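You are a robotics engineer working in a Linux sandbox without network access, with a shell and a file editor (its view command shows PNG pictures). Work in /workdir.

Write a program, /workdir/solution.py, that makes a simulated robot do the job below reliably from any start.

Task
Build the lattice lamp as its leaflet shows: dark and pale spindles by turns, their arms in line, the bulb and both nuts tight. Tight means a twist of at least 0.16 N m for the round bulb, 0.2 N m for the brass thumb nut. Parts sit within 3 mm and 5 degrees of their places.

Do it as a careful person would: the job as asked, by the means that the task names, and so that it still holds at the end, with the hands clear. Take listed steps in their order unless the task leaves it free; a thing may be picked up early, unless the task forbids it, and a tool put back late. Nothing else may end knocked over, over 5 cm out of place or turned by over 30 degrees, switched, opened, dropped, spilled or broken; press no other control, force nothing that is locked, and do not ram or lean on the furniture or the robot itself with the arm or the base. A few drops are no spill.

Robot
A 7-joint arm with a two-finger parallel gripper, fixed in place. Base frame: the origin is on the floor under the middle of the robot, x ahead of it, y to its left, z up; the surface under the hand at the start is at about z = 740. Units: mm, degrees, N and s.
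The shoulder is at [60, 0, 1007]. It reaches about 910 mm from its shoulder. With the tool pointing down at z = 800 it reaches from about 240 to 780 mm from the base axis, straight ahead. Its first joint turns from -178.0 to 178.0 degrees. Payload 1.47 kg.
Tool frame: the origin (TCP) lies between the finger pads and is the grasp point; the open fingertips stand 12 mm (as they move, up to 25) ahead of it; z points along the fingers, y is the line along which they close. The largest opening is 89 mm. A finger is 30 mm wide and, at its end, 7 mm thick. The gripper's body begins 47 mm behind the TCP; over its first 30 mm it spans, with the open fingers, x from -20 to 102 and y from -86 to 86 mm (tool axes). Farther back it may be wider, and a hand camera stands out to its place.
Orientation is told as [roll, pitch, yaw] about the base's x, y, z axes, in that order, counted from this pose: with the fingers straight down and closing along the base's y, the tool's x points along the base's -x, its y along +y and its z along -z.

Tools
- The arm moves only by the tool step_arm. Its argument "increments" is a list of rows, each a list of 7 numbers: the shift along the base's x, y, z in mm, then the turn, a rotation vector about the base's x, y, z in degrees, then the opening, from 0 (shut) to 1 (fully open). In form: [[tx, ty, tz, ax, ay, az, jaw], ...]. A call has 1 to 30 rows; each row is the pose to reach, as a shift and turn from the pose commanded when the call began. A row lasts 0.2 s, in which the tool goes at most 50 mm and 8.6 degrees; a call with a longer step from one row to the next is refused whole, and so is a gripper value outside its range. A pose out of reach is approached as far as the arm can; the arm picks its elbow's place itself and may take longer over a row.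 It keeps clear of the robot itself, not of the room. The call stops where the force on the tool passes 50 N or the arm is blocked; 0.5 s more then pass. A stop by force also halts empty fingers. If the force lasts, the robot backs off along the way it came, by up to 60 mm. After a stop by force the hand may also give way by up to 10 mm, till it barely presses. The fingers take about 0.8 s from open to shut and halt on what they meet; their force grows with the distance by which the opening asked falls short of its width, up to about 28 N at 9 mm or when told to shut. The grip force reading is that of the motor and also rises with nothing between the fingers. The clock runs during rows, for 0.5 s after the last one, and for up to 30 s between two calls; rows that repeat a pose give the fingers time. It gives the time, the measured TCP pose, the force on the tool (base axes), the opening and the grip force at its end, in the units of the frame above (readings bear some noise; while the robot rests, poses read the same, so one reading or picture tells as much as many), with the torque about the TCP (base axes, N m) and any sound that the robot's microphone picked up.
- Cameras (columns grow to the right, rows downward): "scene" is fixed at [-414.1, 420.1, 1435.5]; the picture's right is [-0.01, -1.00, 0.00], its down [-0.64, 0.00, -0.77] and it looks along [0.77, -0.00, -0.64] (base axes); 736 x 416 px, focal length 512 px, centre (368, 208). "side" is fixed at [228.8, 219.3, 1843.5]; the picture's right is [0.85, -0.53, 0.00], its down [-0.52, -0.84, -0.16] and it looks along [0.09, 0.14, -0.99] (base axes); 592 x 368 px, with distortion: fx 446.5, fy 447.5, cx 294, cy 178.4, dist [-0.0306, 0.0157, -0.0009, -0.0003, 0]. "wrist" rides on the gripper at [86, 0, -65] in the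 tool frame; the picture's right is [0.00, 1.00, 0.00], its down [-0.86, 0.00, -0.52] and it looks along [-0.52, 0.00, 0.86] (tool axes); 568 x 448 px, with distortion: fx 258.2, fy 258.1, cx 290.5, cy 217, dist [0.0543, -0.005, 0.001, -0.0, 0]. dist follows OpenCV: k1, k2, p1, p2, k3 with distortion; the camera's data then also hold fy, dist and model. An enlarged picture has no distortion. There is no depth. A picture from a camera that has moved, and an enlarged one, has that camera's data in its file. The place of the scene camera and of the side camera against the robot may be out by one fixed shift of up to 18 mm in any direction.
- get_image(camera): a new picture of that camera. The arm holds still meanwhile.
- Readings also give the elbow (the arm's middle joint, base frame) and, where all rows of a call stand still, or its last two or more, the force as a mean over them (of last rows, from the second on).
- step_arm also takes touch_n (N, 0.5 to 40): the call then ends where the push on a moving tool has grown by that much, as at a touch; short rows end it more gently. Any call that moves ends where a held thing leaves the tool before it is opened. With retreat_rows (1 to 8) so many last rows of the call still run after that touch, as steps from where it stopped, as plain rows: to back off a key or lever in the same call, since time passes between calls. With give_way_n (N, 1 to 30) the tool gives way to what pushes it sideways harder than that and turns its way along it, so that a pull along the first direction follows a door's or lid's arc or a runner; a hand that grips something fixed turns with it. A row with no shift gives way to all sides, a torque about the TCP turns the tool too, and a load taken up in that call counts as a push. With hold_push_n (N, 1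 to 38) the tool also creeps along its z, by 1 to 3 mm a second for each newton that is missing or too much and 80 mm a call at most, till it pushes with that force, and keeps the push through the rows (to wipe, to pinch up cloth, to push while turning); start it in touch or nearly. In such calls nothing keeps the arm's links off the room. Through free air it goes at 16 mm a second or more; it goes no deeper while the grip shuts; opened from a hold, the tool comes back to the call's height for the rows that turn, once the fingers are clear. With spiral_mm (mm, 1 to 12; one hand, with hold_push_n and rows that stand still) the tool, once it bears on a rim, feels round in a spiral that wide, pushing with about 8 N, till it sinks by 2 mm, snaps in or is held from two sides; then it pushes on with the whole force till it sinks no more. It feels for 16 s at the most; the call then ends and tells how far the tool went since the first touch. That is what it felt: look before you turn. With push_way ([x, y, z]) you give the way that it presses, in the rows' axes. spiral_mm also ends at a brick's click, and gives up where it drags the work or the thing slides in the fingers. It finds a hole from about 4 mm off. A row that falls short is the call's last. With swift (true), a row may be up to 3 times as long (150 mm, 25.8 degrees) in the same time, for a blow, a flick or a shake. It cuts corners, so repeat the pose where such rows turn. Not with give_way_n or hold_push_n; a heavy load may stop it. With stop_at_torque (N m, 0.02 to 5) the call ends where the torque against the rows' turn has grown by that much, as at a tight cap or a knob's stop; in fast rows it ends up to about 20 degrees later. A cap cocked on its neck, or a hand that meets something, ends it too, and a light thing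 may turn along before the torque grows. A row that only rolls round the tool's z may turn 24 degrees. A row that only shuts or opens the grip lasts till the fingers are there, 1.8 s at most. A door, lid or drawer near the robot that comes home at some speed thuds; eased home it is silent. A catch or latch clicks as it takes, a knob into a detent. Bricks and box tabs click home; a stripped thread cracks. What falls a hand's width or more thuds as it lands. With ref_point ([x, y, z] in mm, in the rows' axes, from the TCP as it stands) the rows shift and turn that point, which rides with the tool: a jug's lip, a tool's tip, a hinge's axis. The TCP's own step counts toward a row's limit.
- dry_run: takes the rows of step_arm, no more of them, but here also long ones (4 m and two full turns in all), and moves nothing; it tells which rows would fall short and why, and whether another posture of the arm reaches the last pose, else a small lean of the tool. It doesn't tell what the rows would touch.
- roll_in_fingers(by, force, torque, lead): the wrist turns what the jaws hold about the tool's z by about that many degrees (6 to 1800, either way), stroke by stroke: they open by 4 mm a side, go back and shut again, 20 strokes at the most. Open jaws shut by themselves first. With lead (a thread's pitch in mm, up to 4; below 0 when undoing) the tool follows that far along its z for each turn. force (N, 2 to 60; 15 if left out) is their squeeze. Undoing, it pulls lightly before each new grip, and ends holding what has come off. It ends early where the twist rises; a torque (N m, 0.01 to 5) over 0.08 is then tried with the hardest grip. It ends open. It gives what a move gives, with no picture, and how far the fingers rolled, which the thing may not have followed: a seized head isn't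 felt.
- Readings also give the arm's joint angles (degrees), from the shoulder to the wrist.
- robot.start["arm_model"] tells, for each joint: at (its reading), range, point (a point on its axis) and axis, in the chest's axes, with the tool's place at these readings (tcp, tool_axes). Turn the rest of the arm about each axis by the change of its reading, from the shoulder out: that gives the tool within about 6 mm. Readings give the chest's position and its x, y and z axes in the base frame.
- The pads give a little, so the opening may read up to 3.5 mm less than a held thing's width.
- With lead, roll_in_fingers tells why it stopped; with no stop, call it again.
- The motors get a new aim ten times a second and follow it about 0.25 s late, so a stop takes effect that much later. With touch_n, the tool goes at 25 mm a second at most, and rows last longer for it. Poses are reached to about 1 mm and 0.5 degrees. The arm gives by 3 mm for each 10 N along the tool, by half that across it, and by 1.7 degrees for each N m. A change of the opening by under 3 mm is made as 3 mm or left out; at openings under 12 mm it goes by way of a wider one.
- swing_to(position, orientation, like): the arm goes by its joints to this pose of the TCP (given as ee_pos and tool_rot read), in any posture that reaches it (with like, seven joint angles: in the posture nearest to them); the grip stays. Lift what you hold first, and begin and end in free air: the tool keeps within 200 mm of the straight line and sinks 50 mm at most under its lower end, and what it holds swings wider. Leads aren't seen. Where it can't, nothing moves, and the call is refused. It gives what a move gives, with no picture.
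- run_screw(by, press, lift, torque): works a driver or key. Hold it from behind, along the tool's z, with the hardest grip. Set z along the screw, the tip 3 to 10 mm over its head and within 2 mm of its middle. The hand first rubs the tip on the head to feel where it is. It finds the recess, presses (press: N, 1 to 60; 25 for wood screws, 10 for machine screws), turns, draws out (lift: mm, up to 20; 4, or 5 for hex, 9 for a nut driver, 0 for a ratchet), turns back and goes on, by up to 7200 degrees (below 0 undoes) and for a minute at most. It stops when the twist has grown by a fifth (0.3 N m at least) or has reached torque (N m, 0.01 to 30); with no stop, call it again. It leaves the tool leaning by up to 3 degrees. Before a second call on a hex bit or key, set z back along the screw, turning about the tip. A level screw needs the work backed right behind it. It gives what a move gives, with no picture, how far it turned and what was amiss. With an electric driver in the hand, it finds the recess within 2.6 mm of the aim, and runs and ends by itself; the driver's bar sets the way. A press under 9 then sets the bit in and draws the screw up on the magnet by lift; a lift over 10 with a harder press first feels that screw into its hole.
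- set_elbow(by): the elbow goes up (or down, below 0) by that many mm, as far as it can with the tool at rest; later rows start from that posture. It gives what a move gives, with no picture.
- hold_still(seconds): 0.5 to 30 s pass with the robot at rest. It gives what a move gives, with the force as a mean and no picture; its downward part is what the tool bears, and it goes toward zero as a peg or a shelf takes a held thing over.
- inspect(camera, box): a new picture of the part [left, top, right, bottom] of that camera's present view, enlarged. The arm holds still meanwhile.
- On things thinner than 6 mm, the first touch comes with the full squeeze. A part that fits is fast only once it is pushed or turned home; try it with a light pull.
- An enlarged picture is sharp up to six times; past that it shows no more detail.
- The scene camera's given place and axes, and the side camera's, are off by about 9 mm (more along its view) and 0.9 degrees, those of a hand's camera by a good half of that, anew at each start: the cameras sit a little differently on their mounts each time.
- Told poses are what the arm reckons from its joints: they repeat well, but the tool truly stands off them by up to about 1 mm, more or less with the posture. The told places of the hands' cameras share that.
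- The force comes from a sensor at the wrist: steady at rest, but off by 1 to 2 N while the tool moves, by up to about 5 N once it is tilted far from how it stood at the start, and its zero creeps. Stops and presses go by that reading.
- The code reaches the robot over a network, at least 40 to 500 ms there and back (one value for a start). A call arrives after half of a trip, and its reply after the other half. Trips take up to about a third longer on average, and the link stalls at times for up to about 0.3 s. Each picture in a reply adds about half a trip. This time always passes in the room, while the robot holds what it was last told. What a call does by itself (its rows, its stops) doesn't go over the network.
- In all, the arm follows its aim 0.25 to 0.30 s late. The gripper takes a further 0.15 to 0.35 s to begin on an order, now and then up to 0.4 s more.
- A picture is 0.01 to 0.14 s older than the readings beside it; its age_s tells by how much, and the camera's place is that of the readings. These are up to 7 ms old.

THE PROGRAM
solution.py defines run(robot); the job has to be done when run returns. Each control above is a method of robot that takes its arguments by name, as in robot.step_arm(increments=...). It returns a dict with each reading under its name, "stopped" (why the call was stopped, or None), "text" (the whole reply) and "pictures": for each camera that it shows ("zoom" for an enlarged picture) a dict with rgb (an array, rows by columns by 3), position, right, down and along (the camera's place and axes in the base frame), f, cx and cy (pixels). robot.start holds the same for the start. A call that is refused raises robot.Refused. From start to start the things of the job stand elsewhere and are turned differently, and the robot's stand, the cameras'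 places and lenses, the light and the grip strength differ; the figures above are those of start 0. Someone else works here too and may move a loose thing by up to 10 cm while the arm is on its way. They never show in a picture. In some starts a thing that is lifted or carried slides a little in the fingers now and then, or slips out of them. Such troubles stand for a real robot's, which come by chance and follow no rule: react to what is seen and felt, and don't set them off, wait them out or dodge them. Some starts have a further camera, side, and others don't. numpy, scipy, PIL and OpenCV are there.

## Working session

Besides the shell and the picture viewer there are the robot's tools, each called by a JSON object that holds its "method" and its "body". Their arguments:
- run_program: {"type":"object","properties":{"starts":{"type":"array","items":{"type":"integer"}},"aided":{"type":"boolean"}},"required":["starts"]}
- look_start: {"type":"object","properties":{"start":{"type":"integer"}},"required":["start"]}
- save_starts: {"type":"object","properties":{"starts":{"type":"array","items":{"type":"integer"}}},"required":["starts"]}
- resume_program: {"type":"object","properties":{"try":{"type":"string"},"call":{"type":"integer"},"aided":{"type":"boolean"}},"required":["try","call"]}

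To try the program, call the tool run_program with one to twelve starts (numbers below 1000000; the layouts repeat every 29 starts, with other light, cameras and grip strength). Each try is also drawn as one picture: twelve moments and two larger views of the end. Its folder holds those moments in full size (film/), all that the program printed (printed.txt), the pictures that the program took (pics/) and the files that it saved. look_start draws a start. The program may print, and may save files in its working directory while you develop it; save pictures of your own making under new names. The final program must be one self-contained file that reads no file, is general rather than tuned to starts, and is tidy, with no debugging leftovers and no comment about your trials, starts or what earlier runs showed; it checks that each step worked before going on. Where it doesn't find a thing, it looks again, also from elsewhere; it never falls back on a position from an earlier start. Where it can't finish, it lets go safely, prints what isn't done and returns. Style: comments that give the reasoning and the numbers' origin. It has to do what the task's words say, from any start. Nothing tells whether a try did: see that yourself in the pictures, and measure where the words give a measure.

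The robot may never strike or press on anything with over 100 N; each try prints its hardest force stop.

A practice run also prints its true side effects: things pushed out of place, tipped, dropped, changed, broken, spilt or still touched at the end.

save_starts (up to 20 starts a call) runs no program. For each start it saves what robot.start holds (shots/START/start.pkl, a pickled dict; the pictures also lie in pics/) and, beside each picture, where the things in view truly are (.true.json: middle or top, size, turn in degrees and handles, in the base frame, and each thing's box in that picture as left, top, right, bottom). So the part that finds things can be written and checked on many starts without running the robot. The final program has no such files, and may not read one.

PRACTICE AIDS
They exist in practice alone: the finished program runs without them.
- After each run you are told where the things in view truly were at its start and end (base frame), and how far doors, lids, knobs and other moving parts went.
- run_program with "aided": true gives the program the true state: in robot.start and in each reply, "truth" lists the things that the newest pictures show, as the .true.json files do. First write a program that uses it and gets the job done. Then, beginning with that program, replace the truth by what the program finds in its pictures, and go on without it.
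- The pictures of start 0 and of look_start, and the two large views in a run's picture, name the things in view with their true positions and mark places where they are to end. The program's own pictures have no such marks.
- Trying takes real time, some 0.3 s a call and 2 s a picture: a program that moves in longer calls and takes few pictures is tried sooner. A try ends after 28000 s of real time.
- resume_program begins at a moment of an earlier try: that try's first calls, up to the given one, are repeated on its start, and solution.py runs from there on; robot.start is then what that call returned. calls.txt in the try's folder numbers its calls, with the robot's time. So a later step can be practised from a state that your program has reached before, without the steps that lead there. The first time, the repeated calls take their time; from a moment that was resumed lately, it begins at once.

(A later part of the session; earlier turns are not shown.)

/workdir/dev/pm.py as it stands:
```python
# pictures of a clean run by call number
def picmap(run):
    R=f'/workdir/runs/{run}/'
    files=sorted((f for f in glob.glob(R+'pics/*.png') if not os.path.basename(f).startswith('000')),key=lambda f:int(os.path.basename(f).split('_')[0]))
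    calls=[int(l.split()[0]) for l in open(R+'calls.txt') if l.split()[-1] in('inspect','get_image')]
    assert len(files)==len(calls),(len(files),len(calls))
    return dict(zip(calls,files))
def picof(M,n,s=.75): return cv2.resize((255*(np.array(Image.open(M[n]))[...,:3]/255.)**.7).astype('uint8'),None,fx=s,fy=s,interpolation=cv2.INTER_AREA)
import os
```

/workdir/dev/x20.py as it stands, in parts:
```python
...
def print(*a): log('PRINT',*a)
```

View /workdir/runs/052_start122/film.png

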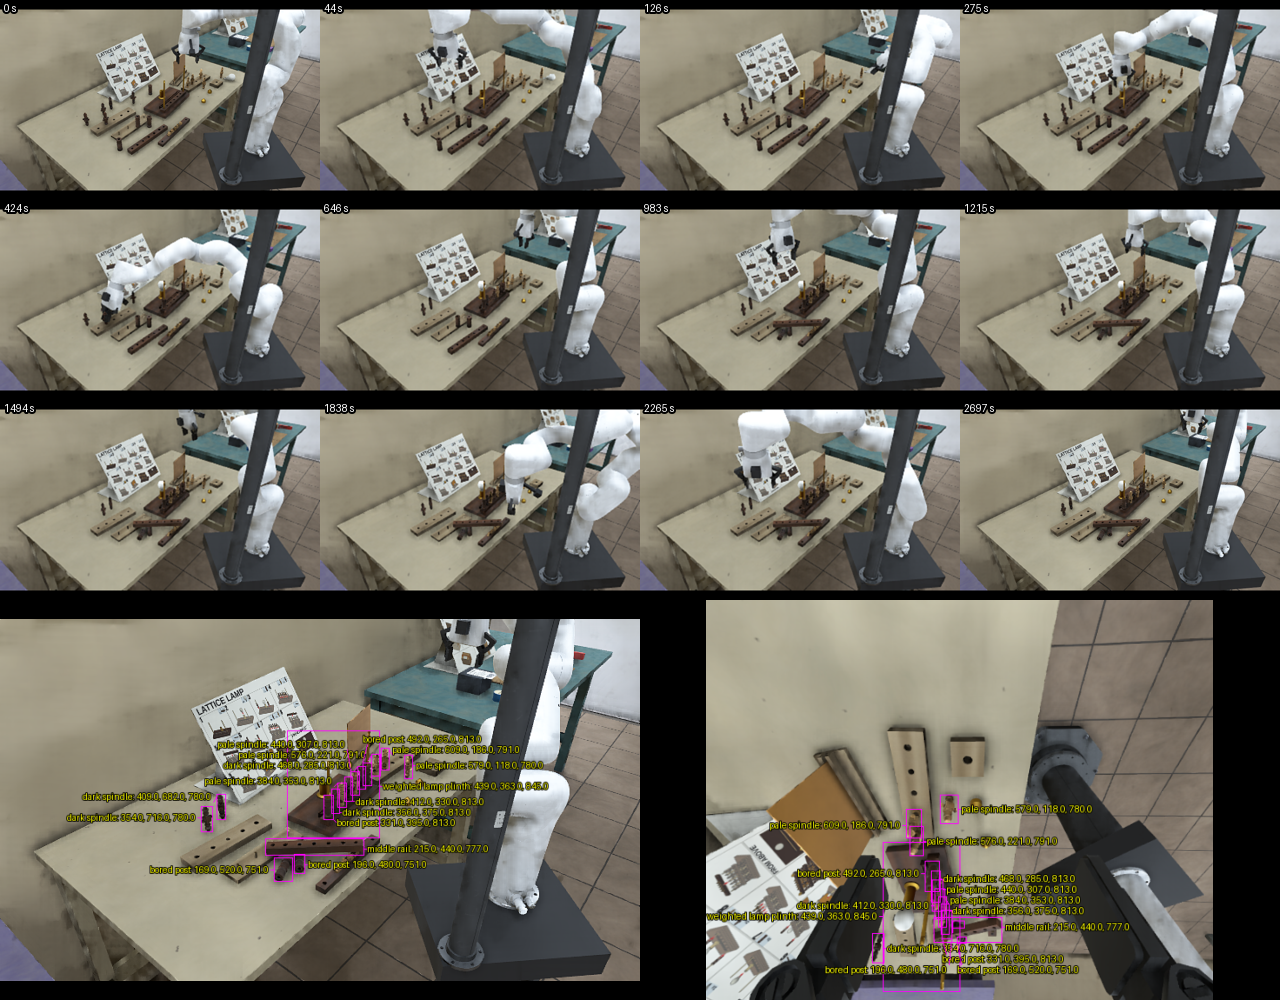

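View /workdir/runs/052_start125/film.png

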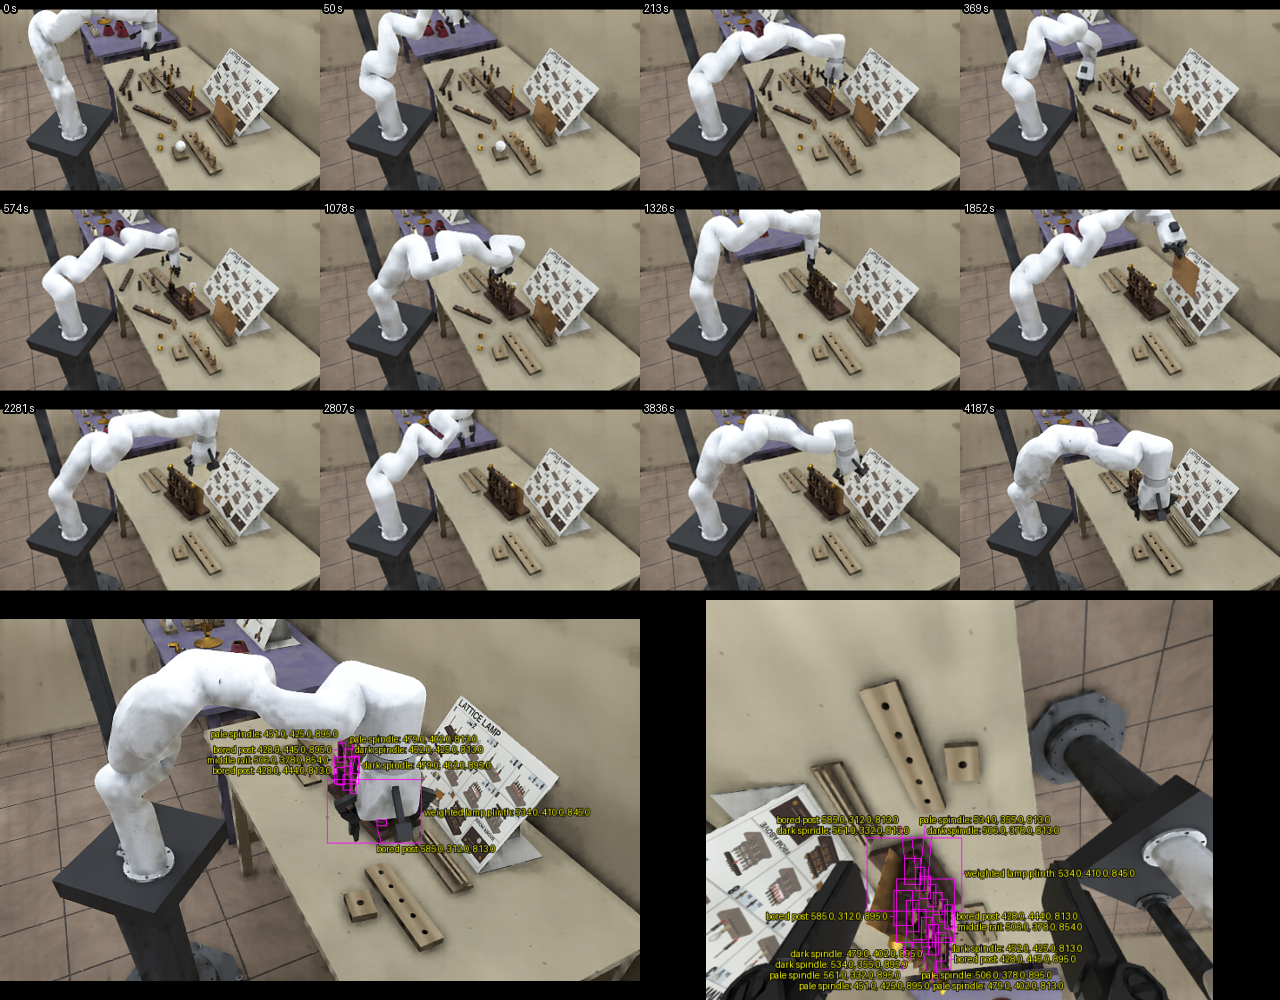

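```bash
cd /workdir && wc -l src/*.py && cat src/80_build.py
```

```text
   236 src/10_shapes.py
   100 src/20_models.py
   324 src/30_vision.py
   452 src/40_search.py
   179 src/45_grips.py
   181 src/50_arm.py
   403 src/60_plan.py
   442 src/70_work.py
   443 src/80_build.py
  2760 total


# ---------------------------------------------------------------------------
# Building the lamp.
# ---------------------------------------------------------------------------
# A place gives a part's pose in the plinth's frame, the heights over it at which the part meets a hole
# or rod, and the pose against it in which the hand's work on the part ends.
Place = collections.namedtuple('Place', 'name kind pose entries before', defaults=((), np.eye(4)))
THREADS = {'bulb': (2.8, .16), 'nut': (1.25, .2)}       # lead, and the twist that the task asks for
PATIENCE = 10       # hitches at one place; a search in vain counts as two more
MIDDLE_RAIL = shift(0, ROW, BAR_TOP + POST_LENGTH)


class Builder(Worker):
    """Works through the leaflet."""

    def __init__(self, robot):
        super().__init__(robot)
        self.places = []
        self.tight = set()      # the names of the places whose thread was felt to be tight
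        self.vain = 0           # how many searches in a row have left a part missing
        self.askew = []         # the built-in spindles whose arms were last seen out of line

    def read_leaflet(self):
        """The leaflet's steps in their order."""
        def away(x):
            return np.linalg.norm((apply(self.table.plinth.pose, [x, ROW, 0]) - self.arm.shoulder)[:2])

        # The hand leans away from the rods and toward the robot, so outer and far spindles go first.
        holes = sorted(range(-2, 3), key=lambda k: (abs(k) < 2, -away(k * PITCH)))
        rods = (('left', -ROD_X), ('right', ROD_X))
        places = [Place('bulb', 'bulb', shift(0, SOCKET_Y, 56.4), (SOCKET_TOP - 64.4,), shift(z=8.))]
        for level, rail_name, floor, colours in (('lower', 'middle rail', BAR_TOP, ('dark', 'pale')),
                                                 ('upper', 'top rail', MIDDLE_RAIL[2, 3] + 20, ('pale', 'dark'))):
            places += [Place(f'{level} {side} post', 'post', shift(x, ROW, floor), (ROD_TOP - floor,)) for side, x in rods]
            places += [Place(f'{level} spindle {k + 3}', colours[k % 2] + ' spindle',
                             shift(k * PITCH, ROW, floor - TENON), (TENON,)) for k in holes]
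            places.append(Place(rail_name, rail_name, shift(0, ROW, floor + POST_LENGTH),
                                (ROD_TOP - floor - POST_LENGTH, TENON)))
        places += [Place(f'{side} nut', 'nut', shift(x, ROW, 202.), (), shift(z=7.)) for side, x in rods]
        # The finger behind the top rail needs the panel leaning back, so it is let go 6 mm over the slot's floor.
        self.places = places + [Place('panel', 'panel', shift(0, SLOT_Y, SLOT_FLOOR), (SLOT_TOP - SLOT_FLOOR - 6.,),
                                      shift(z=10.) @ turn('x', -3.) @ shift(z=-4.))]

    def undone(self):
        return [place for place in self.places if all(thing.place != place.name for thing in self.table.things)]

    def layer(self, place):
        """The posts and spindles that stand free when this place's turn has come."""
        before = itertools.takewhile(lambda other: other is not place, self.places)
        return list(itertools.takewhile(lambda other: other.name.startswith(('lower', 'upper')), list(before)[::-1]))

    def goal(self, place):
        """What carries the place, and the part's pose there."""
        plinth = self.table.plinth
        if place.name.startswith('upper spindle'):
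            rail = self.table.all('middle rail')[0]
            return rail, twin(rail.kind, rail.pose, plinth.pose) @ inverse(MIDDLE_RAIL) @ place.pose
        return plinth, plinth.pose @ place.pose

    @staticmethod
    def hover(place):
        """The height over its goal at which a part is looked at: clear of its neighbours' arms, or of the rod."""
        return max(place.entries, default=0.) + (28. if 'spindle' in place.kind else 14.)

    def plan(self, place, things, begun=None):
        """The best plan for getting one of the things into the place; any that have fallen on or by the plinth go first."""
        base, goal = self.goal(place)
        for group in ([thing for thing in things if self.table.over_plinth(thing.centre, 45. * (thing.lean > 20))], things):
            for planned in (lambda thing: self.planner.plan(thing, goal @ place.before, base, self.hover(place), begun),
                            lambda thing: self.planner.rescue(thing, Relief(self.table.others(thing)), begun),
                            self.planner.slide if place.kind == 'panel' else self.planner.stroke):
                plans = [plan for plan in map(planned, group) if np.isfinite(plan.cost)]
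                if plans:
                    return min(plans, key=lambda plan: plan.cost)
        raise Hitch('no grip has room', things[0].centre) if things else Hitch('no such part is to be seen')

    def fetch(self, place):
        """Take a part for the place, planning anew on what a close look shows."""
        arm, table = self.arm, self.table
        for panel in table.loose('panel') if place.kind == 'panel' else ():
            views = self.study(panel.centre, 130., 3)
            fit(panel, views, table.others(panel), FREE, (8., 6., 4., 3., 2.))
            if panel.lean < 12.:
                table.find_lean(panel, views, 7.)
            self.confirm(panel, views)
            lever = self.planner.lever(panel, panel.pose) if panel.lean > 30. else None
            if lever:
                self.lever_up(panel, lever)
                return Plan(lever.cost, panel, lever.grip, None, None, None, False)
        plan = self.plan(place, table.loose(place.kind))
        for last in (False, False, True):
            if not plan.grip:
                self.rake(plan)
            tool, centre = plan.source @ plan.grip.tool, plan.thing.centre
            arm.set_opening(plan.grip.gap if plan.grip.rough else max(grip.gap for grip in grips(place.kind)) + 3.)
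            self.travel(shift(z=60) @ tool)
            view = self.look(plan.thing)
            if last:        # two poses may take turns at being a little better
                plan = plan._replace(source=shift(*plan.thing.centre - centre) @ plan.source)
            else:
                plan = self.plan(place, [plan.thing], plan.grip)
            if plan.grip and arm.steps(tool, plan.source @ plan.grip.tool, 15., 12.) < 1:
                self.take(plan, view)
                return plan
        raise Hitch('the looks do not agree')

    def slot_in(self, goal):
        """The slot is barely longer than the panel, so one corner goes in first and is drawn to the slot's end."""
        arm = self.arm

        def at(along, height, tilt=3.):
            corner = goal @ shift(90.)
            return (shift(z=height) @ corner @ shift(along, across) @ turn('y', tilt) @ inverse(corner)
< truncated lines 188-233 >
...) < 2.:
                return
            goal = shift(*.6 * unit(push[:2])) @ goal
            self.check(self.arm.glide(shift(z=3.) @ self.arm.pose, 2.))
        raise Hitch('the nut does not find the rod')

    def start_thread(self):
        """The fingers roll about the tool's axis, so a part that has slid is turned till its thread holds, and taken anew."""
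        arm, axis = self.arm, shift(*self.held.pose[:3, 3])
        self.check(arm.glide(axis @ turn('z', -45.) @ inverse(axis) @ arm.aim, 12.))
        arm.set_opening(self.grip.gap)
        self.in_hand = inverse(self.grip.tool)
        self.check(arm.glide(axis @ turn('z', bearing(self.held.pose[:3, 0])) @ self.grip.tool, 6.))

    def take_on_thread(self, place, things):
        """Put the fingers round a part that already stands on its thread; gives the plan for it."""
        arm, plan = self.arm, self.plan(place, things)
        start, self.grip = plan.goal @ plan.grip.tool, plan.grip
        tool = shift(z=(plan.thing.pose - plan.goal)[2, 3]) @ start
        arm.set_opening(plan.grip.gap)
        self.travel(shift(z=20.) @ tool)
        self.check(arm.glide(tool, 5., touch_n=6.))
        if place.kind == 'nut':
            # A nut that missed the thread has slid down the rod; a light pull brings only such a one back to the tip.
            arm.set_opening(0.)
            arm.rest()
            self.press(shift(z=.5) @ start, .6, 3.)
        self.in_hand = inverse(plan.grip.tool)
        return plan

    def tighten(self, place):
        """Screw the part in the fingers down until the wrist feels the twist, with some to spare."""
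        arm = self.arm
        if arm.steps(self.in_hand, inverse(self.grip.tool), 2.5, 1.5) > 1:
            self.start_thread()
        lead, twist_asked = THREADS[place.kind]
        spare = 1.4
        height, lowest = arm.pose[2, 3], (self.goal(place)[1] @ self.grip.tool)[2, 3]
        for _ in range(int(10. / lead) + 3):        # the threads are 8 mm long
            stopped = arm.command('roll_in_fingers', by=360, force=15, torque=spare * twist_asked, lead=lead)
            if 'rose to the torque' in (stopped or ''):
                self.tight.add(place.name)
                break
            if 'nothing' in (stopped or ''):
                break
            spare = 1.15 if stopped else spare
            # The hand creeps up or down from stroke to stroke, so it is brought back to where the part must be.
            height = max(height - lead, lowest)
            if abs(arm.pose[2, 3] - height) > 1.5:
                arm.jaw = arm.opening / FULL_OPENING
                self.check(arm.glide(shift(z=height - arm.pose[2, 3]) @ arm.pose, 3., touch_n=6.))

    def right_panel(self, place):
        """The slot lets the panel lean so far that its middle is 4.7 mm off.  Upright it stays so, but
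        a nudge often sends it over to the other side, so it is looked at after each one."""
        arm, goal, opening, height = self.arm, self.goal(place)[1], 64., 2 * SHAPES['panel'].centre[2]
        # The rear finger works between the crest and a nut; the other one passes in front of the lattice.
        tools = [goal @ hand_pose((x, -opening / 2, height + fingertip(opening)), heading)
                 for x, heading in ((70., 0.), (-70., 180.))]
        tool = tools[self.planner.easiest([shift(z=65.) @ tool for tool in tools], opening) or 0]

        def at(back, up):
            """The pose with the rear pad's tip so far from the middle of the upright panel's top edge."""
            return shift(*back * goal[:3, 1] + up * UP) @ tool

        arm.set_opening(opening)
        self.travel(at(14., 65.))
        for nudge in range(30):
            self.check(arm.glide(at(14., 9.), 5., touch_n=4.))
            self.robot.hold_still(seconds=2.)       # it rocks for a while
            panel = self.sight(place, [self.picture(Thing('panel', goal), 14.)])
            edge = apply(inverse(goal) @ panel.pose, height * UP)[1] if panel else 0.
            if abs(edge) < 4.6:
                return
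            if edge > 0:
                # It tips onto its foot by itself once its top edge is within 3 mm of upright.
                self.check(arm.glide(at(14., -5.), 3., touch_n=3.))
                self.check(arm.glide(at(3.6 - .5 * (nudge % 4), -5.), .5))
            else:
                # No finger fits between it and the rail, so the fingertip bears on its edge and takes it along.
                self.check(arm.glide(at(edge - 2.5, 5.), 5., touch_n=4.))
                self.press(at(edge - 2.5, -4.), .6, 3.)
                for way in (-.6 * UP, (2.5 - edge) * goal[:3, 1], 5. * UP):
                    self.check(arm.glide(shift(*way) @ arm.aim, 1.))

    def push_flat(self, spindle, yaw):
        """Turn a spindle back by the yaw with a light push of the shut fingertips; tells if they had room.

        Their 14 mm wide edge bears on the block's face; where the spindle is turned far, on the bead of its
        nearer arm.  An arm that points at the hand would only jam, so it is swept aside, clear of the block."""
        arm = self.arm
        if abs(yaw) > 45.:      # the push runs between two points, given along the row and out from the block's face
            near, end = (-16., 5.), (8., 5.)
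        else:
            near, end = ((14., 11.), (14., -2.5)) if abs(yaw) > 20. else ((0., 11.), (0., -5.))

        def at(side, tilt, along, out):
            """The hand leans away from the rail; its leading corner lies 16 mm aside and 2 mm behind the tips."""
            return (spindle.pose @ turn('z', side)
                    @ hand_pose((np.sign(yaw) * along, 8.75 + out, 40.), 90. * np.sign(tilt), tilt)
                    @ shift(16. * np.sign(tilt), 0, 2. - fingertip(0.)))

        hands = list(itertools.product((0., 180.), (28, 33, 40, 50, 60, -40, -50, -60)))
        starts = [at(*hand, near[0], 16.) for hand in hands]
        k = self.planner.easiest(starts, 2., [at(*hand, end[0], max(end[1], 0.)) for hand in hands])
        if k is None:
            return False
        arm.set_opening(0.)
        self.travel(starts[k])
        self.check(arm.glide(at(*hands[k], *near), 3., touch_n=3.))
        self.press(at(*hands[k], *end), .5, 4.5)
        self.check(arm.glide(at(*hands[k], end[0], 16.), 3.))
        return True

    def line_up_arms(self):
        """A spindle between the rails may turn while the nuts are put on."""
        table = self.table
        for pushes in range(8):
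            views, yaws = self.study(apply(table.plinth.pose, MIDDLE_RAIL[:3, 3] + 10. * UP), 110., 4), {}
            for spindle in table.all('dark spindle') + table.all('pale spindle'):
                seen, others = Thing(spindle.kind, spindle.pose), table.others(spindle)
                turned = [Thing(seen.kind, seen.pose @ turn('z', yaw)) for yaw in range(-88, 89, 8)]
                seen.pose = max(turned, key=lambda trial: evidence(trial, views, others)).pose
                best_of(seen, [seen.pose @ turn('z', yaw) for yaw in range(-8, 9, 4)], np.zeros((1, 3)), views, others, 1.)
                fit(seen, views, others, doubt([1., 1., .5, .5, .5, 5.]), (1.2, .7, .5, .4, .3))
                yaws[spindle] = wrap(2 * bearing((inverse(spindle.pose) @ seen.pose)[:3, 0])) / 2
            # The pictures tell a spindle's turn to about 1.5 degrees.
            self.askew = [spindle for spindle in yaws if abs(yaws[spindle]) > (3.3 if pushes < 2 else 4.2)]
            if pushes == 7 or not any([self.push_flat(spindle, yaws[spindle]) for spindle in self.askew]):
                return

    def install(self, place):
        """Get a part into the place and see that it sits there."""
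        goal = self.goal(place)[1]
        started = [thing for thing in self.table.loose(place.kind)
                   if place.kind in THREADS and np.linalg.norm((thing.pose - goal)[:2, 3]) < 7.]
        if started:
            plan = self.take_on_thread(place, started)
        else:
            for _ in range(3):
                plan = self.fetch(place)
                if plan.final or place.kind == 'panel':
                    break
                if plan.grip.rough:
                    self.lay_down()
                    raise Hitch('the part was laid in the open and is looked for anew')
                self.stand(plan)
            else:
                raise Hitch('the part cannot be brought to a grip that fits')
            if place.kind == 'panel':
                self.put_panel(place, plan)
            elif place.kind == 'nut':
                self.deliver(plan, self.hover(place), self.centre_nut)
            else:
                self.deliver(plan, self.hover(place), lambda goal: self.lower(goal, place.entries))
        if place.kind in THREADS:
            self.tighten(place)
        plan.thing.pose = self.goal(place)[1]
        self.release(plan.thing.pose)
        if place.kind == 'panel':
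            if self.askew:      # on its stand the panel may have been in the way
                self.line_up_arms()
            self.right_panel(place)
            views = self.study(plan.thing.centre, 130., 3)
        elif place.kind in THREADS:     # screwing may drag the lamp along
            views = self.study_lamp(place)
        else:
            views = [self.picture(plan.thing, 10.)]
            align(views[0], self.table.landmarks(plan.thing), self.table.things)
        if not self.judge(place, views):
            raise Hitch('the part is not seen to sit right', goal[:3, 3])

    def study_lamp(self, place):
        """Pictures of the lamp up to this place, to which the plinth is fitted anew."""
        return self.study(apply(self.table.plinth.pose, [0., ROW / 2, place.pose[2, 3] / 2 + 40.]), 170., 4, lamp_moved=True)

    def sight(self, place, views):
        """The part at or near the place as the pictures show it, if they show one."""
        table, goal = self.table, self.goal(place)[1]
        thing = Thing(place.kind, goal)
        table.things = [other for other in table.things
                        if other.kind != thing.kind or np.linalg.norm(other.centre - thing.centre) > 20.]
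        if place.kind == 'panel':
            table.find_lean(thing, views, 3.5)
        else:
            best_of(thing, [goal], np.arange(0., 11., 1.5)[:, None] * UP, views, table.things, 1.)
            spreads = [.3, .3, 3., .1, .1, .1] if place.kind in THREADS else [1.5, 1.5, 1.5, 1.5, 1.5, 2.]
            fit(thing, views, table.things, doubt(spreads))
            if 'spindle' in thing.kind:
                table.find_arms(thing, views, .04)
        share = match(thing, views, table.things)[0]
        wedged = Thing(place.kind, goal)
        if share < .5 and 'spindle' in thing.kind and len(views) > 1 and table.find_wedged(wedged, views):
            thing = wedged
        elif share < (THERE if len(views) > 1 else .5):
            return None
        table.things.append(thing)
        return thing

    def judge(self, place, views):
        """Tell whether a part sits right at the place; one that only sits near it counts as loose."""
        thing, goal = self.sight(place, views), self.goal(place)[1]
        if not thing:
            return False
        # Within the task's 3 mm and 5 degrees, less what the pictures may be out by.  The panel is
        # judged at its foot, as taking it out again would not cure a lean; a spindle's last degrees
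        # of turn are pushed out once the nuts are on.
        mark, most = (np.zeros(3), 4.6) if place.kind == 'panel' else (thing.shape.centre, 3.2)
        seen = twin(thing.kind, thing.pose, goal)
        off = np.linalg.norm(apply(seen, mark) - apply(goal, mark))
        turned = angle_between(seen[:3, 0], goal[:3, 0]) if len(symmetries(thing.kind)) < 24 else 0.
        if off < 2.6 and turned < 7. and angle_between(seen[:3, 2], UP) < most:
            if place.kind not in THREADS or place.name in self.tight:
                thing.place, thing.pose = place.name, goal
        return bool(thing.place)

    def check_layer(self, rail):
        """Before a rail shuts them in, see that the posts and spindles still sit right."""
        spot = apply(self.table.plinth.pose @ rail.pose, [0, 0, -25.])
        views = self.study(spot, 130., 3)
        if not all([self.judge(place, views) for place in self.layer(rail)]):
            raise Hitch('a part under it does not sit right', spot)

    def recover(self, place, spot):
        """After a hitch: get clear with an empty hand, and see how things stand where it happened."""
        table = self.table
        self.empty_hand()
        views = []
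        if table.over_plinth(spot, 60.):
            views = self.study_lamp(place)
            for other in self.layer(place) + [place]:
                self.judge(other, views)
        table.review(views + self.study(spot, 170., 5), spot, 140.)     # things are moved by 100 mm at most
        if self.vain < 2 or not table.loose(place.kind):
            self.search(PARTS)
            self.vain = (self.vain + 1) * any(map(table.missing, PARTS))

    def empty_hand(self):
        if self.held:
            self.set_down()
        if not self.arm.jaw:
            self.arm.set_opening(self.arm.opening + 12.)
        self.rise()

    def build(self):
        """Work through the places; after a hitch, put things in order and go on from the first one undone."""
        hitches = collections.Counter()
        upset = spot = None
        while self.undone() and max(hitches.values(), default=0) < PATIENCE:
            place = upset or self.undone()[0]
            try:
                if upset:
                    self.recover(place, spot)
                    hitches[place.name] += 2 * (place in self.undone() and not self.table.loose(place.kind))
                else:
                    if 'rail' in place.kind:
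                        self.check_layer(place)
                    elif place.kind == 'panel' and hitches[place.name] < 3:
                        self.line_up_arms()
                    self.install(place)
                upset = None
            except (Hitch, self.robot.Refused) as hitch:
                print(f'{place.name}: {hitch}')
                hitches[place.name] += 1
                upset, spot = place, getattr(hitch, 'spot', None)
                spot = np.r_[(self.arm.pose[:3, 3] if spot is None else spot)[:2], TABLE + 20.]


def run(robot):
    builder = Builder(robot)
    try:
        builder.survey()
        builder.read_leaflet()
        builder.build()
        builder.empty_hand()
    except (Hitch, robot.Refused) as hitch:
        print(f'stopped: {hitch}')
    undone = [place.name for place in builder.undone()] + [f'arms of {spindle.place}' for spindle in builder.askew]
    if not builder.places:
        print('nothing is built')
    elif undone:
        print('not done: ' + ', '.join(undone))
    else:
        print('the lamp is built')
```

```bash
cd /workdir && sed -n 98,152p src/80_build.py; ls runs/052_start125 runs/052_start125/film | head -40; awk '{print}' runs/052_start125/calls.txt | awk 'NR>1' | grep -n "" | awk -F: '$1>800' | cut -c1-200 | awk '{t=$0; print t}' | grep -n -i "stop" | head -30
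```

```text
            view = self.look(plan.thing)
            if last:        # two poses may take turns at being a little better
                plan = plan._replace(source=shift(*plan.thing.centre - centre) @ plan.source)
            else:
                plan = self.plan(place, [plan.thing], plan.grip)
            if plan.grip and arm.steps(tool, plan.source @ plan.grip.tool, 15., 12.) < 1:
                self.take(plan, view)
                return plan
        raise Hitch('the looks do not agree')

    def slot_in(self, goal):
        """The slot is barely longer than the panel, so one corner goes in first and is drawn to the slot's end."""
        arm = self.arm

        def at(along, height, tilt=3.):
            corner = goal @ shift(90.)
            return (shift(z=height) @ corner @ shift(along, across) @ turn('y', tilt) @ inverse(corner)
                    @ goal @ inverse(self.in_hand))

        def resisted(tool, mm):
            self.press(tool, mm, 4.)
            touched = arm.reply['stopped']
            arm.rest()
            return touched or abs((arm.torque - torque) @ tool[:3, 1]) > .18 or arm.force[2] - force[2] > 2.

        # The slot's mouth lies 11 mm over the goal and takes the panel from 1.6 mm off; the stops at its ends reach to 7.
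        for across in (0., 2., -2., 4., -4.):
            self.check(arm.glide(at(-7., 15.), 6.))
            arm.rest()
            force, torque = arm.force, arm.torque
            if not resisted(at(-7., 1.5), 1.5):
                break
            self.check(arm.glide(at(-7., 15.), 6.))
        else:
            raise Hitch('the panel does not go in')
        for along in np.arange(-4., 8., 1.2):
            if resisted(at(along, 1.5), 1.5):
                break
        # The arm gives by up to 3 mm before the stop is felt, so it eases back by that while the other end comes down.
        if all(resisted(at(along - back, 0., 0.), 1.5) for back in (1., 2., 3., 4.)):
            raise Hitch('an end of the panel is caught')

    def put_panel(self, place, plan):
        """The panel can't be laid aside, so after a miss it is squared up on the table and brought anew."""
        for attempt in range(4):
            if attempt or not plan.final:
                self.change_grip(grips('panel')[0])
            base, goal = self.goal(place)
            goal = self.planner.rate(Relief(self.table.others(self.held)), 'panel', goal @ place.before,
                                     [self.grip], 30.)[1][0]
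            try:
                return self.slot_in(self.carry(plan._replace(base=base, goal=goal), self.hover(place)))
            except Hitch as hitch:
                if not self.held or attempt == 3:
                    raise
runs/052_start125:
calls.txt
film
film.png
pics
printed.txt
solution.py

runs/052_start125/film:
00_0s.png
01_50s.png
02_213s.png
03_369s.png
04_574s.png
05_1078s.png
06_1326s.png
07_1852s.png
08_2281s.png
09_2807s.png
10_3836s.png
11_4187s.png
```

```bash
cd /workdir && cat dev/cw.py | head -70; head -5 runs/052_start125/calls.txt | cut -c1-250
```

```text
# world of a clean run, rebuilt from its survey pictures
exec(open('/workdir/dev/off.py').read()); exec(open('/workdir/dev/pm.py').read())
def cview(M,n,cam,opening=89.):
    p=json.load(open(M[n][:-3]+'json')); p['rgb']=np.array(Image.open(M[n]))
    T=shift(*p['position']); T[:3,:3]=Rotation.from_matrix(np.array([p['right'],p['down'],p['along']]).T).as_matrix()
    v=View(p,T@inverse(cam.mount),opening,cam); v.n=n; return v
def cworld(run):
    M=picmap(run); f=f'/workdir/dev/cw_{run}.pkl'; cam=Camera(); tb=Table(cam); ns=list(M)
    if not os.path.exists(f):
        V=[cview(M,n,cam) for n in ns[:20]]; F=[cview(M,n,cam,o) for n,o in zip(ns[20:22],(50.,20.))]
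        tb.find_plinth(V,np.array([500.,0,740])); tb.things=[tb.plinth]; tb.calibrate(V,F); tb.recognise(V,tb.plinth.centre,720.)
        pickle.dump(([(t.kind,t.pose) for t in tb.things],tb.outline,cam.error,cam.table_tone),open(f,'wb'))
    th,tb.outline,cam.error,cam.table_tone=pickle.load(open(f,'rb')); tb.things=[Thing(*x) for x in th]; tb.plinth=tb.things[0]
    b=Builder.__new__(Builder); b.arm=FA(cam); b.table=tb; b.planner=Planner(b.arm,tb); b.held=None; b.read_leaflet(); prebuild(b)
    return b,M
1 0.9 s step_arm
2 2.0 s step_arm
3 6.0 s step_arm
4 7.3 s hold_still
5 7.6 s get_image
```

```bash
cd /workdir && cat dev/pm.py; sed -n 152,160p src/80_build.py; awk '$2>1700 && $2<2330 {printf "%s:%d:%s ", $1,$2,substr($4,1,4)}' runs/052_start125/calls.txt | fold -w 220 | head -40; python3 - <<'E'
exec(open('/workdir/dev/pm.py').read())
M=picmap('052_start125')
print([(n) for n in M if n>800])
E
```

```text
# pictures of a clean run by call number
def picmap(run):
    R=f'/workdir/runs/{run}/'
    files=sorted((f for f in glob.glob(R+'pics/*.png') if not os.path.basename(f).startswith('000')),key=lambda f:int(os.path.basename(f).split('_')[0]))
    calls=[int(l.split()[0]) for l in open(R+'calls.txt') if l.split()[-1] in('inspect','get_image')]
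    assert len(files)==len(calls),(len(files),len(calls))
    return dict(zip(calls,files))
def picof(M,n,s=.75): return cv2.resize((255*(np.array(Image.open(M[n]))[...,:3]/255.)**.7).astype('uint8'),None,fx=s,fy=s,interpolation=cv2.INTER_AREA)
import os
                    raise
                print(f'{place.name}: {hitch}')
                self.rise()

    def centre_nut(self, goal):
        """Set the nut on the rod's tip, and follow the push on it until it sits centred; beside the tip the push lasts."""
        for _ in range(5):
            push = self.lower(goal, ())
            if np.linalg.norm(push[:2]) < 2.:
720:1713:roll 721:1715:step 722:1717:step 723:1718:step 724:1719:step 725:1721:step 726:1726:step 727:1727:hold 728:1727:insp 729:1730:step 730:1732:hold 731:1732:insp 732:1737:step 733:1741:step 734:1742:hold 735:1742:i
nsp 736:1745:step 737:1746:hold 738:1746:insp 739:1753:step 740:1754:step 741:1759:step 742:1760:hold 743:1760:insp 744:1764:step 745:1765:hold 746:1765:insp 747:1770:step 748:1773:step 749:1775:hold 750:1775:insp 751:17
78:step 752:1779:hold 753:1779:insp 754:1796:step 755:1798:step 756:1802:step 757:1803:hold 758:1803:insp 759:1807:step 760:1808:step 761:1810:hold 762:1810:insp 763:1815:step 764:1818:step 765:1819:hold 766:1820:insp 76
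7:1824:step 768:1829:step 769:1831:step 770:1833:step 771:1834:hold 772:1834:insp 773:1836:step 774:1839:step 775:1840:hold 776:1840:insp 777:1842:step 778:1844:step 779:1845:hold 780:1847:step 781:1848:step 782:1852:ste
p 783:1857:step 784:1859:step 785:1861:step 786:1866:step 787:1867:step 788:1871:step 789:1873:step 790:1874:hold 791:1876:step 792:1877:hold 793:1879:step 794:1887:step 795:1889:step 796:1891:step 797:1893:step 798:1895
:step 799:1897:hold 800:1897:insp 801:1899:step 802:1900:hold 803:1903:step 804:1904:hold 805:1905:step 806:1906:step 807:1908:hold 808:1910:step 809:1912:hold 810:1913:step 811:1914:step 812:1915:hold 813:1917:step 814:
1918:hold 815:1919:step 816:1921:step 817:1922:hold 818:1925:step 819:1926:hold 820:1927:step 821:1928:step 822:1930:hold 823:1932:step 824:1933:hold 825:1934:step 826:1936:step 827:1940:step 828:1941:step 829:1944:step 
830:1946:step 831:1949:step 832:1950:step 833:1953:step 834:1954:step 835:1956:step 836:1958:step 837:1960:step 838:1961:step 839:1962:step 840:1964:hold 841:1964:insp 842:1966:step 843:1967:hold 844:1967:insp 845:1969:s
tep 846:1970:hold 847:1972:step 848:1973:hold 849:1975:step 850:1982:step 851:1984:step 852:1986:step 853:1987:step 854:1989:step 855:1991:step 856:1993:step 857:1996:step 858:1998:step 859:2002:step 860:2004:step 861:20
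05:step 862:2007:step 863:2008:step 864:2010:step 865:2011:step 866:2012:step 867:2014:step 868:2015:step 869:2017:step 870:2018:step 871:2019:step 872:2021:step 873:2023:step 874:2024:step 875:2025:step 876:2026:hold 87
7:2027:insp 878:2028:step 879:2029:hold 880:2030:insp 881:2031:step 882:2032:hold 883:2034:step 884:2035:hold 885:2036:step 886:2044:step 887:2046:step 888:2048:step 889:2049:step 890:2051:step 891:2054:step 892:2056:ste
p 893:2059:step 894:2061:step 895:2065:step 896:2066:step 897:2068:step 898:2070:step 899:2071:step 900:2073:step 901:2074:step 902:2076:step 903:2078:step 904:2079:step 905:2084:step 906:2085:step 907:2086:step 908:2088
:step 909:2090:step 910:2091:step 911:2093:step 912:2094:step 913:2095:step 914:2097:step 915:2098:step 916:2099:step 917:2100:hold 918:2101:insp 919:2102:step 920:2103:hold 921:2104:insp 922:2105:step 923:2106:hold 924:
2108:step 925:2109:hold 926:2111:step 927:2118:step 928:2120:step 929:2122:step 930:2125:step 931:2127:step 932:2129:hold 933:2129:insp 934:2132:step 935:2133:hold 936:2136:step 937:2137:hold 938:2139:step 939:2140:hold 
940:2141:step 941:2142:hold 942:2143:step 943:2145:hold 944:2146:step 945:2148:hold 946:2149:step 947:2150:hold 948:2151:step 949:2152:hold 950:2153:step 951:2155:hold 952:2156:step 953:2157:hold 954:2158:step 955:2160:h
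old 956:2161:step 957:2162:hold 958:2164:step 959:2165:hold 960:2167:step 961:2169:step 962:2170:step 963:2172:step 964:2174:step 965:2175:step 966:2176:step 967:2180:step 968:2183:hold 969:2184:hold 970:2184:insp 971:21
87:step 972:2189:step 973:2190:step 974:2191:step 975:2196:step 976:2198:step 977:2199:step 978:2200:hold 979:2200:insp 980:2204:step 981:2205:step 982:2206:hold 983:2206:insp 984:2211:step 985:2215:step 986:2217:hold 98
7:2217:insp 988:2220:step 989:2222:hold 990:2222:insp 991:2230:step 992:2231:step 993:2234:step 994:2235:hold 995:2236:insp 996:2237:step 997:2241:step 998:2242:step 999:2243:set_ 1000:2245:hold 1001:2245:insp 1002:2247:
step 1003:2249:step 1004:2250:step 1005:2251:hold 1006:2251:insp 1007:2256:step 1008:2261:step 1009:2262:step 1010:2263:hold 1011:2264:insp 1012:2267:step 1013:2268:hold 1014:2269:insp 1015:2281:step 1016:2282:step 1017:
2287:step 1018:2288:step 1019:2290:hold 1020:2290:insp 1021:2292:step 1022:2294:hold 1023:2294:insp 1024:2299:step 1025:2302:step 1026:2304:hold 1027:2304:insp 1028:2307:step 1029:2309:hold 1030:2309:insp 1031:2314:step 
1032:2315:step 1033:2319:step 1034:2321:hold 1035:2321:insp 1036:2325:step 1037:2327:step 1038:2329:set_ Traceback (most recent call last):
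  File "<stdin>", line 2, in <module>
  File "<string>", line 4, in picmap
NameError: name 'glob' is not defined. Did you forget to import 'glob'?
```

```bash
cd /workdir && cat src/70_work.py | sed -n 1,442p | grep -n "def " ; sed -n '/def change_grip/,/def lever_up/p' src/70_work.py | head -150
```

```text
11:def squared(seen, planned):
17:def touched(stopped):
21:def twin(kind, pose, like):
27:def play(thing):
37:    def __init__(self, robot):
48:    def rise(self):
55:    def travel(self, target, loosely=False):
64:    def go(self, target):
75:    def track(self):
79:    def check(self, stopped):
89:    def sweep(self):
103:    def study(self, spot, reach, count, lamp_moved=False):
117:    def survey(self):
134:    def search(self, kinds):
152:    def picture(self, thing, margin):
155:    def confirm(self, thing, views):
162:    def look(self, thing):
174:    def take(self, plan, view):
203:    def look_in_hand(self, view):
225:    def look_along_panel(self, view, standing=False):
242:    def carry(self, plan, height):
263:    def press(self, tool, mm, force):
269:    def enter(self, tool, entry):
291:    def lower(self, goal, entries):
307:    def release(self, pose):
316:    def deliver(self, plan, height, put):
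330:    def stand(self, plan):
338:    def set_foot(self, pose):
357:    def stand_panel(self, grip, stance=np.eye(4)):
371:    def lift_panel(self, pose, grip):
381:    def change_grip(self, grip):
395:    def lever_up(self, panel, lever):
409:    def lay_down(self):
417:    def rake(self, plan):
431:    def set_down(self):
    def change_grip(self, grip):
        """Bring the panel to a grip on its top edge; the hand is first set upright where it is."""
        arm, (pose, unsure) = self.arm, self.stand_panel(grip)
        if self.grip.rough:     # it may be held by a short edge
            self.check(arm.glide(pose @ shift(z=grip.point[2] - self.grip.point[2]) @ self.grip.tool, 8.))
        self.check(arm.glide(pose @ shift(self.grip.point[0] - grip.point[0], 0, -5.) @ grip.tool, 12.))
        for _ in range(2 * unsure):     # one look corrects 25 mm at most
            self.check(arm.glide(pose @ shift(z=-5.) @ grip.tool, 10.))
            view = self.picture(Thing('panel', pose), 25.)
            self.in_hand = inverse(arm.pose) @ pose
            self.look_along_panel(view, standing=True)
            pose = pose @ shift((inverse(pose) @ self.held.pose)[0, 3])
        self.lift_panel(pose, grip)

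    def lever_up(self, panel, lever):
```

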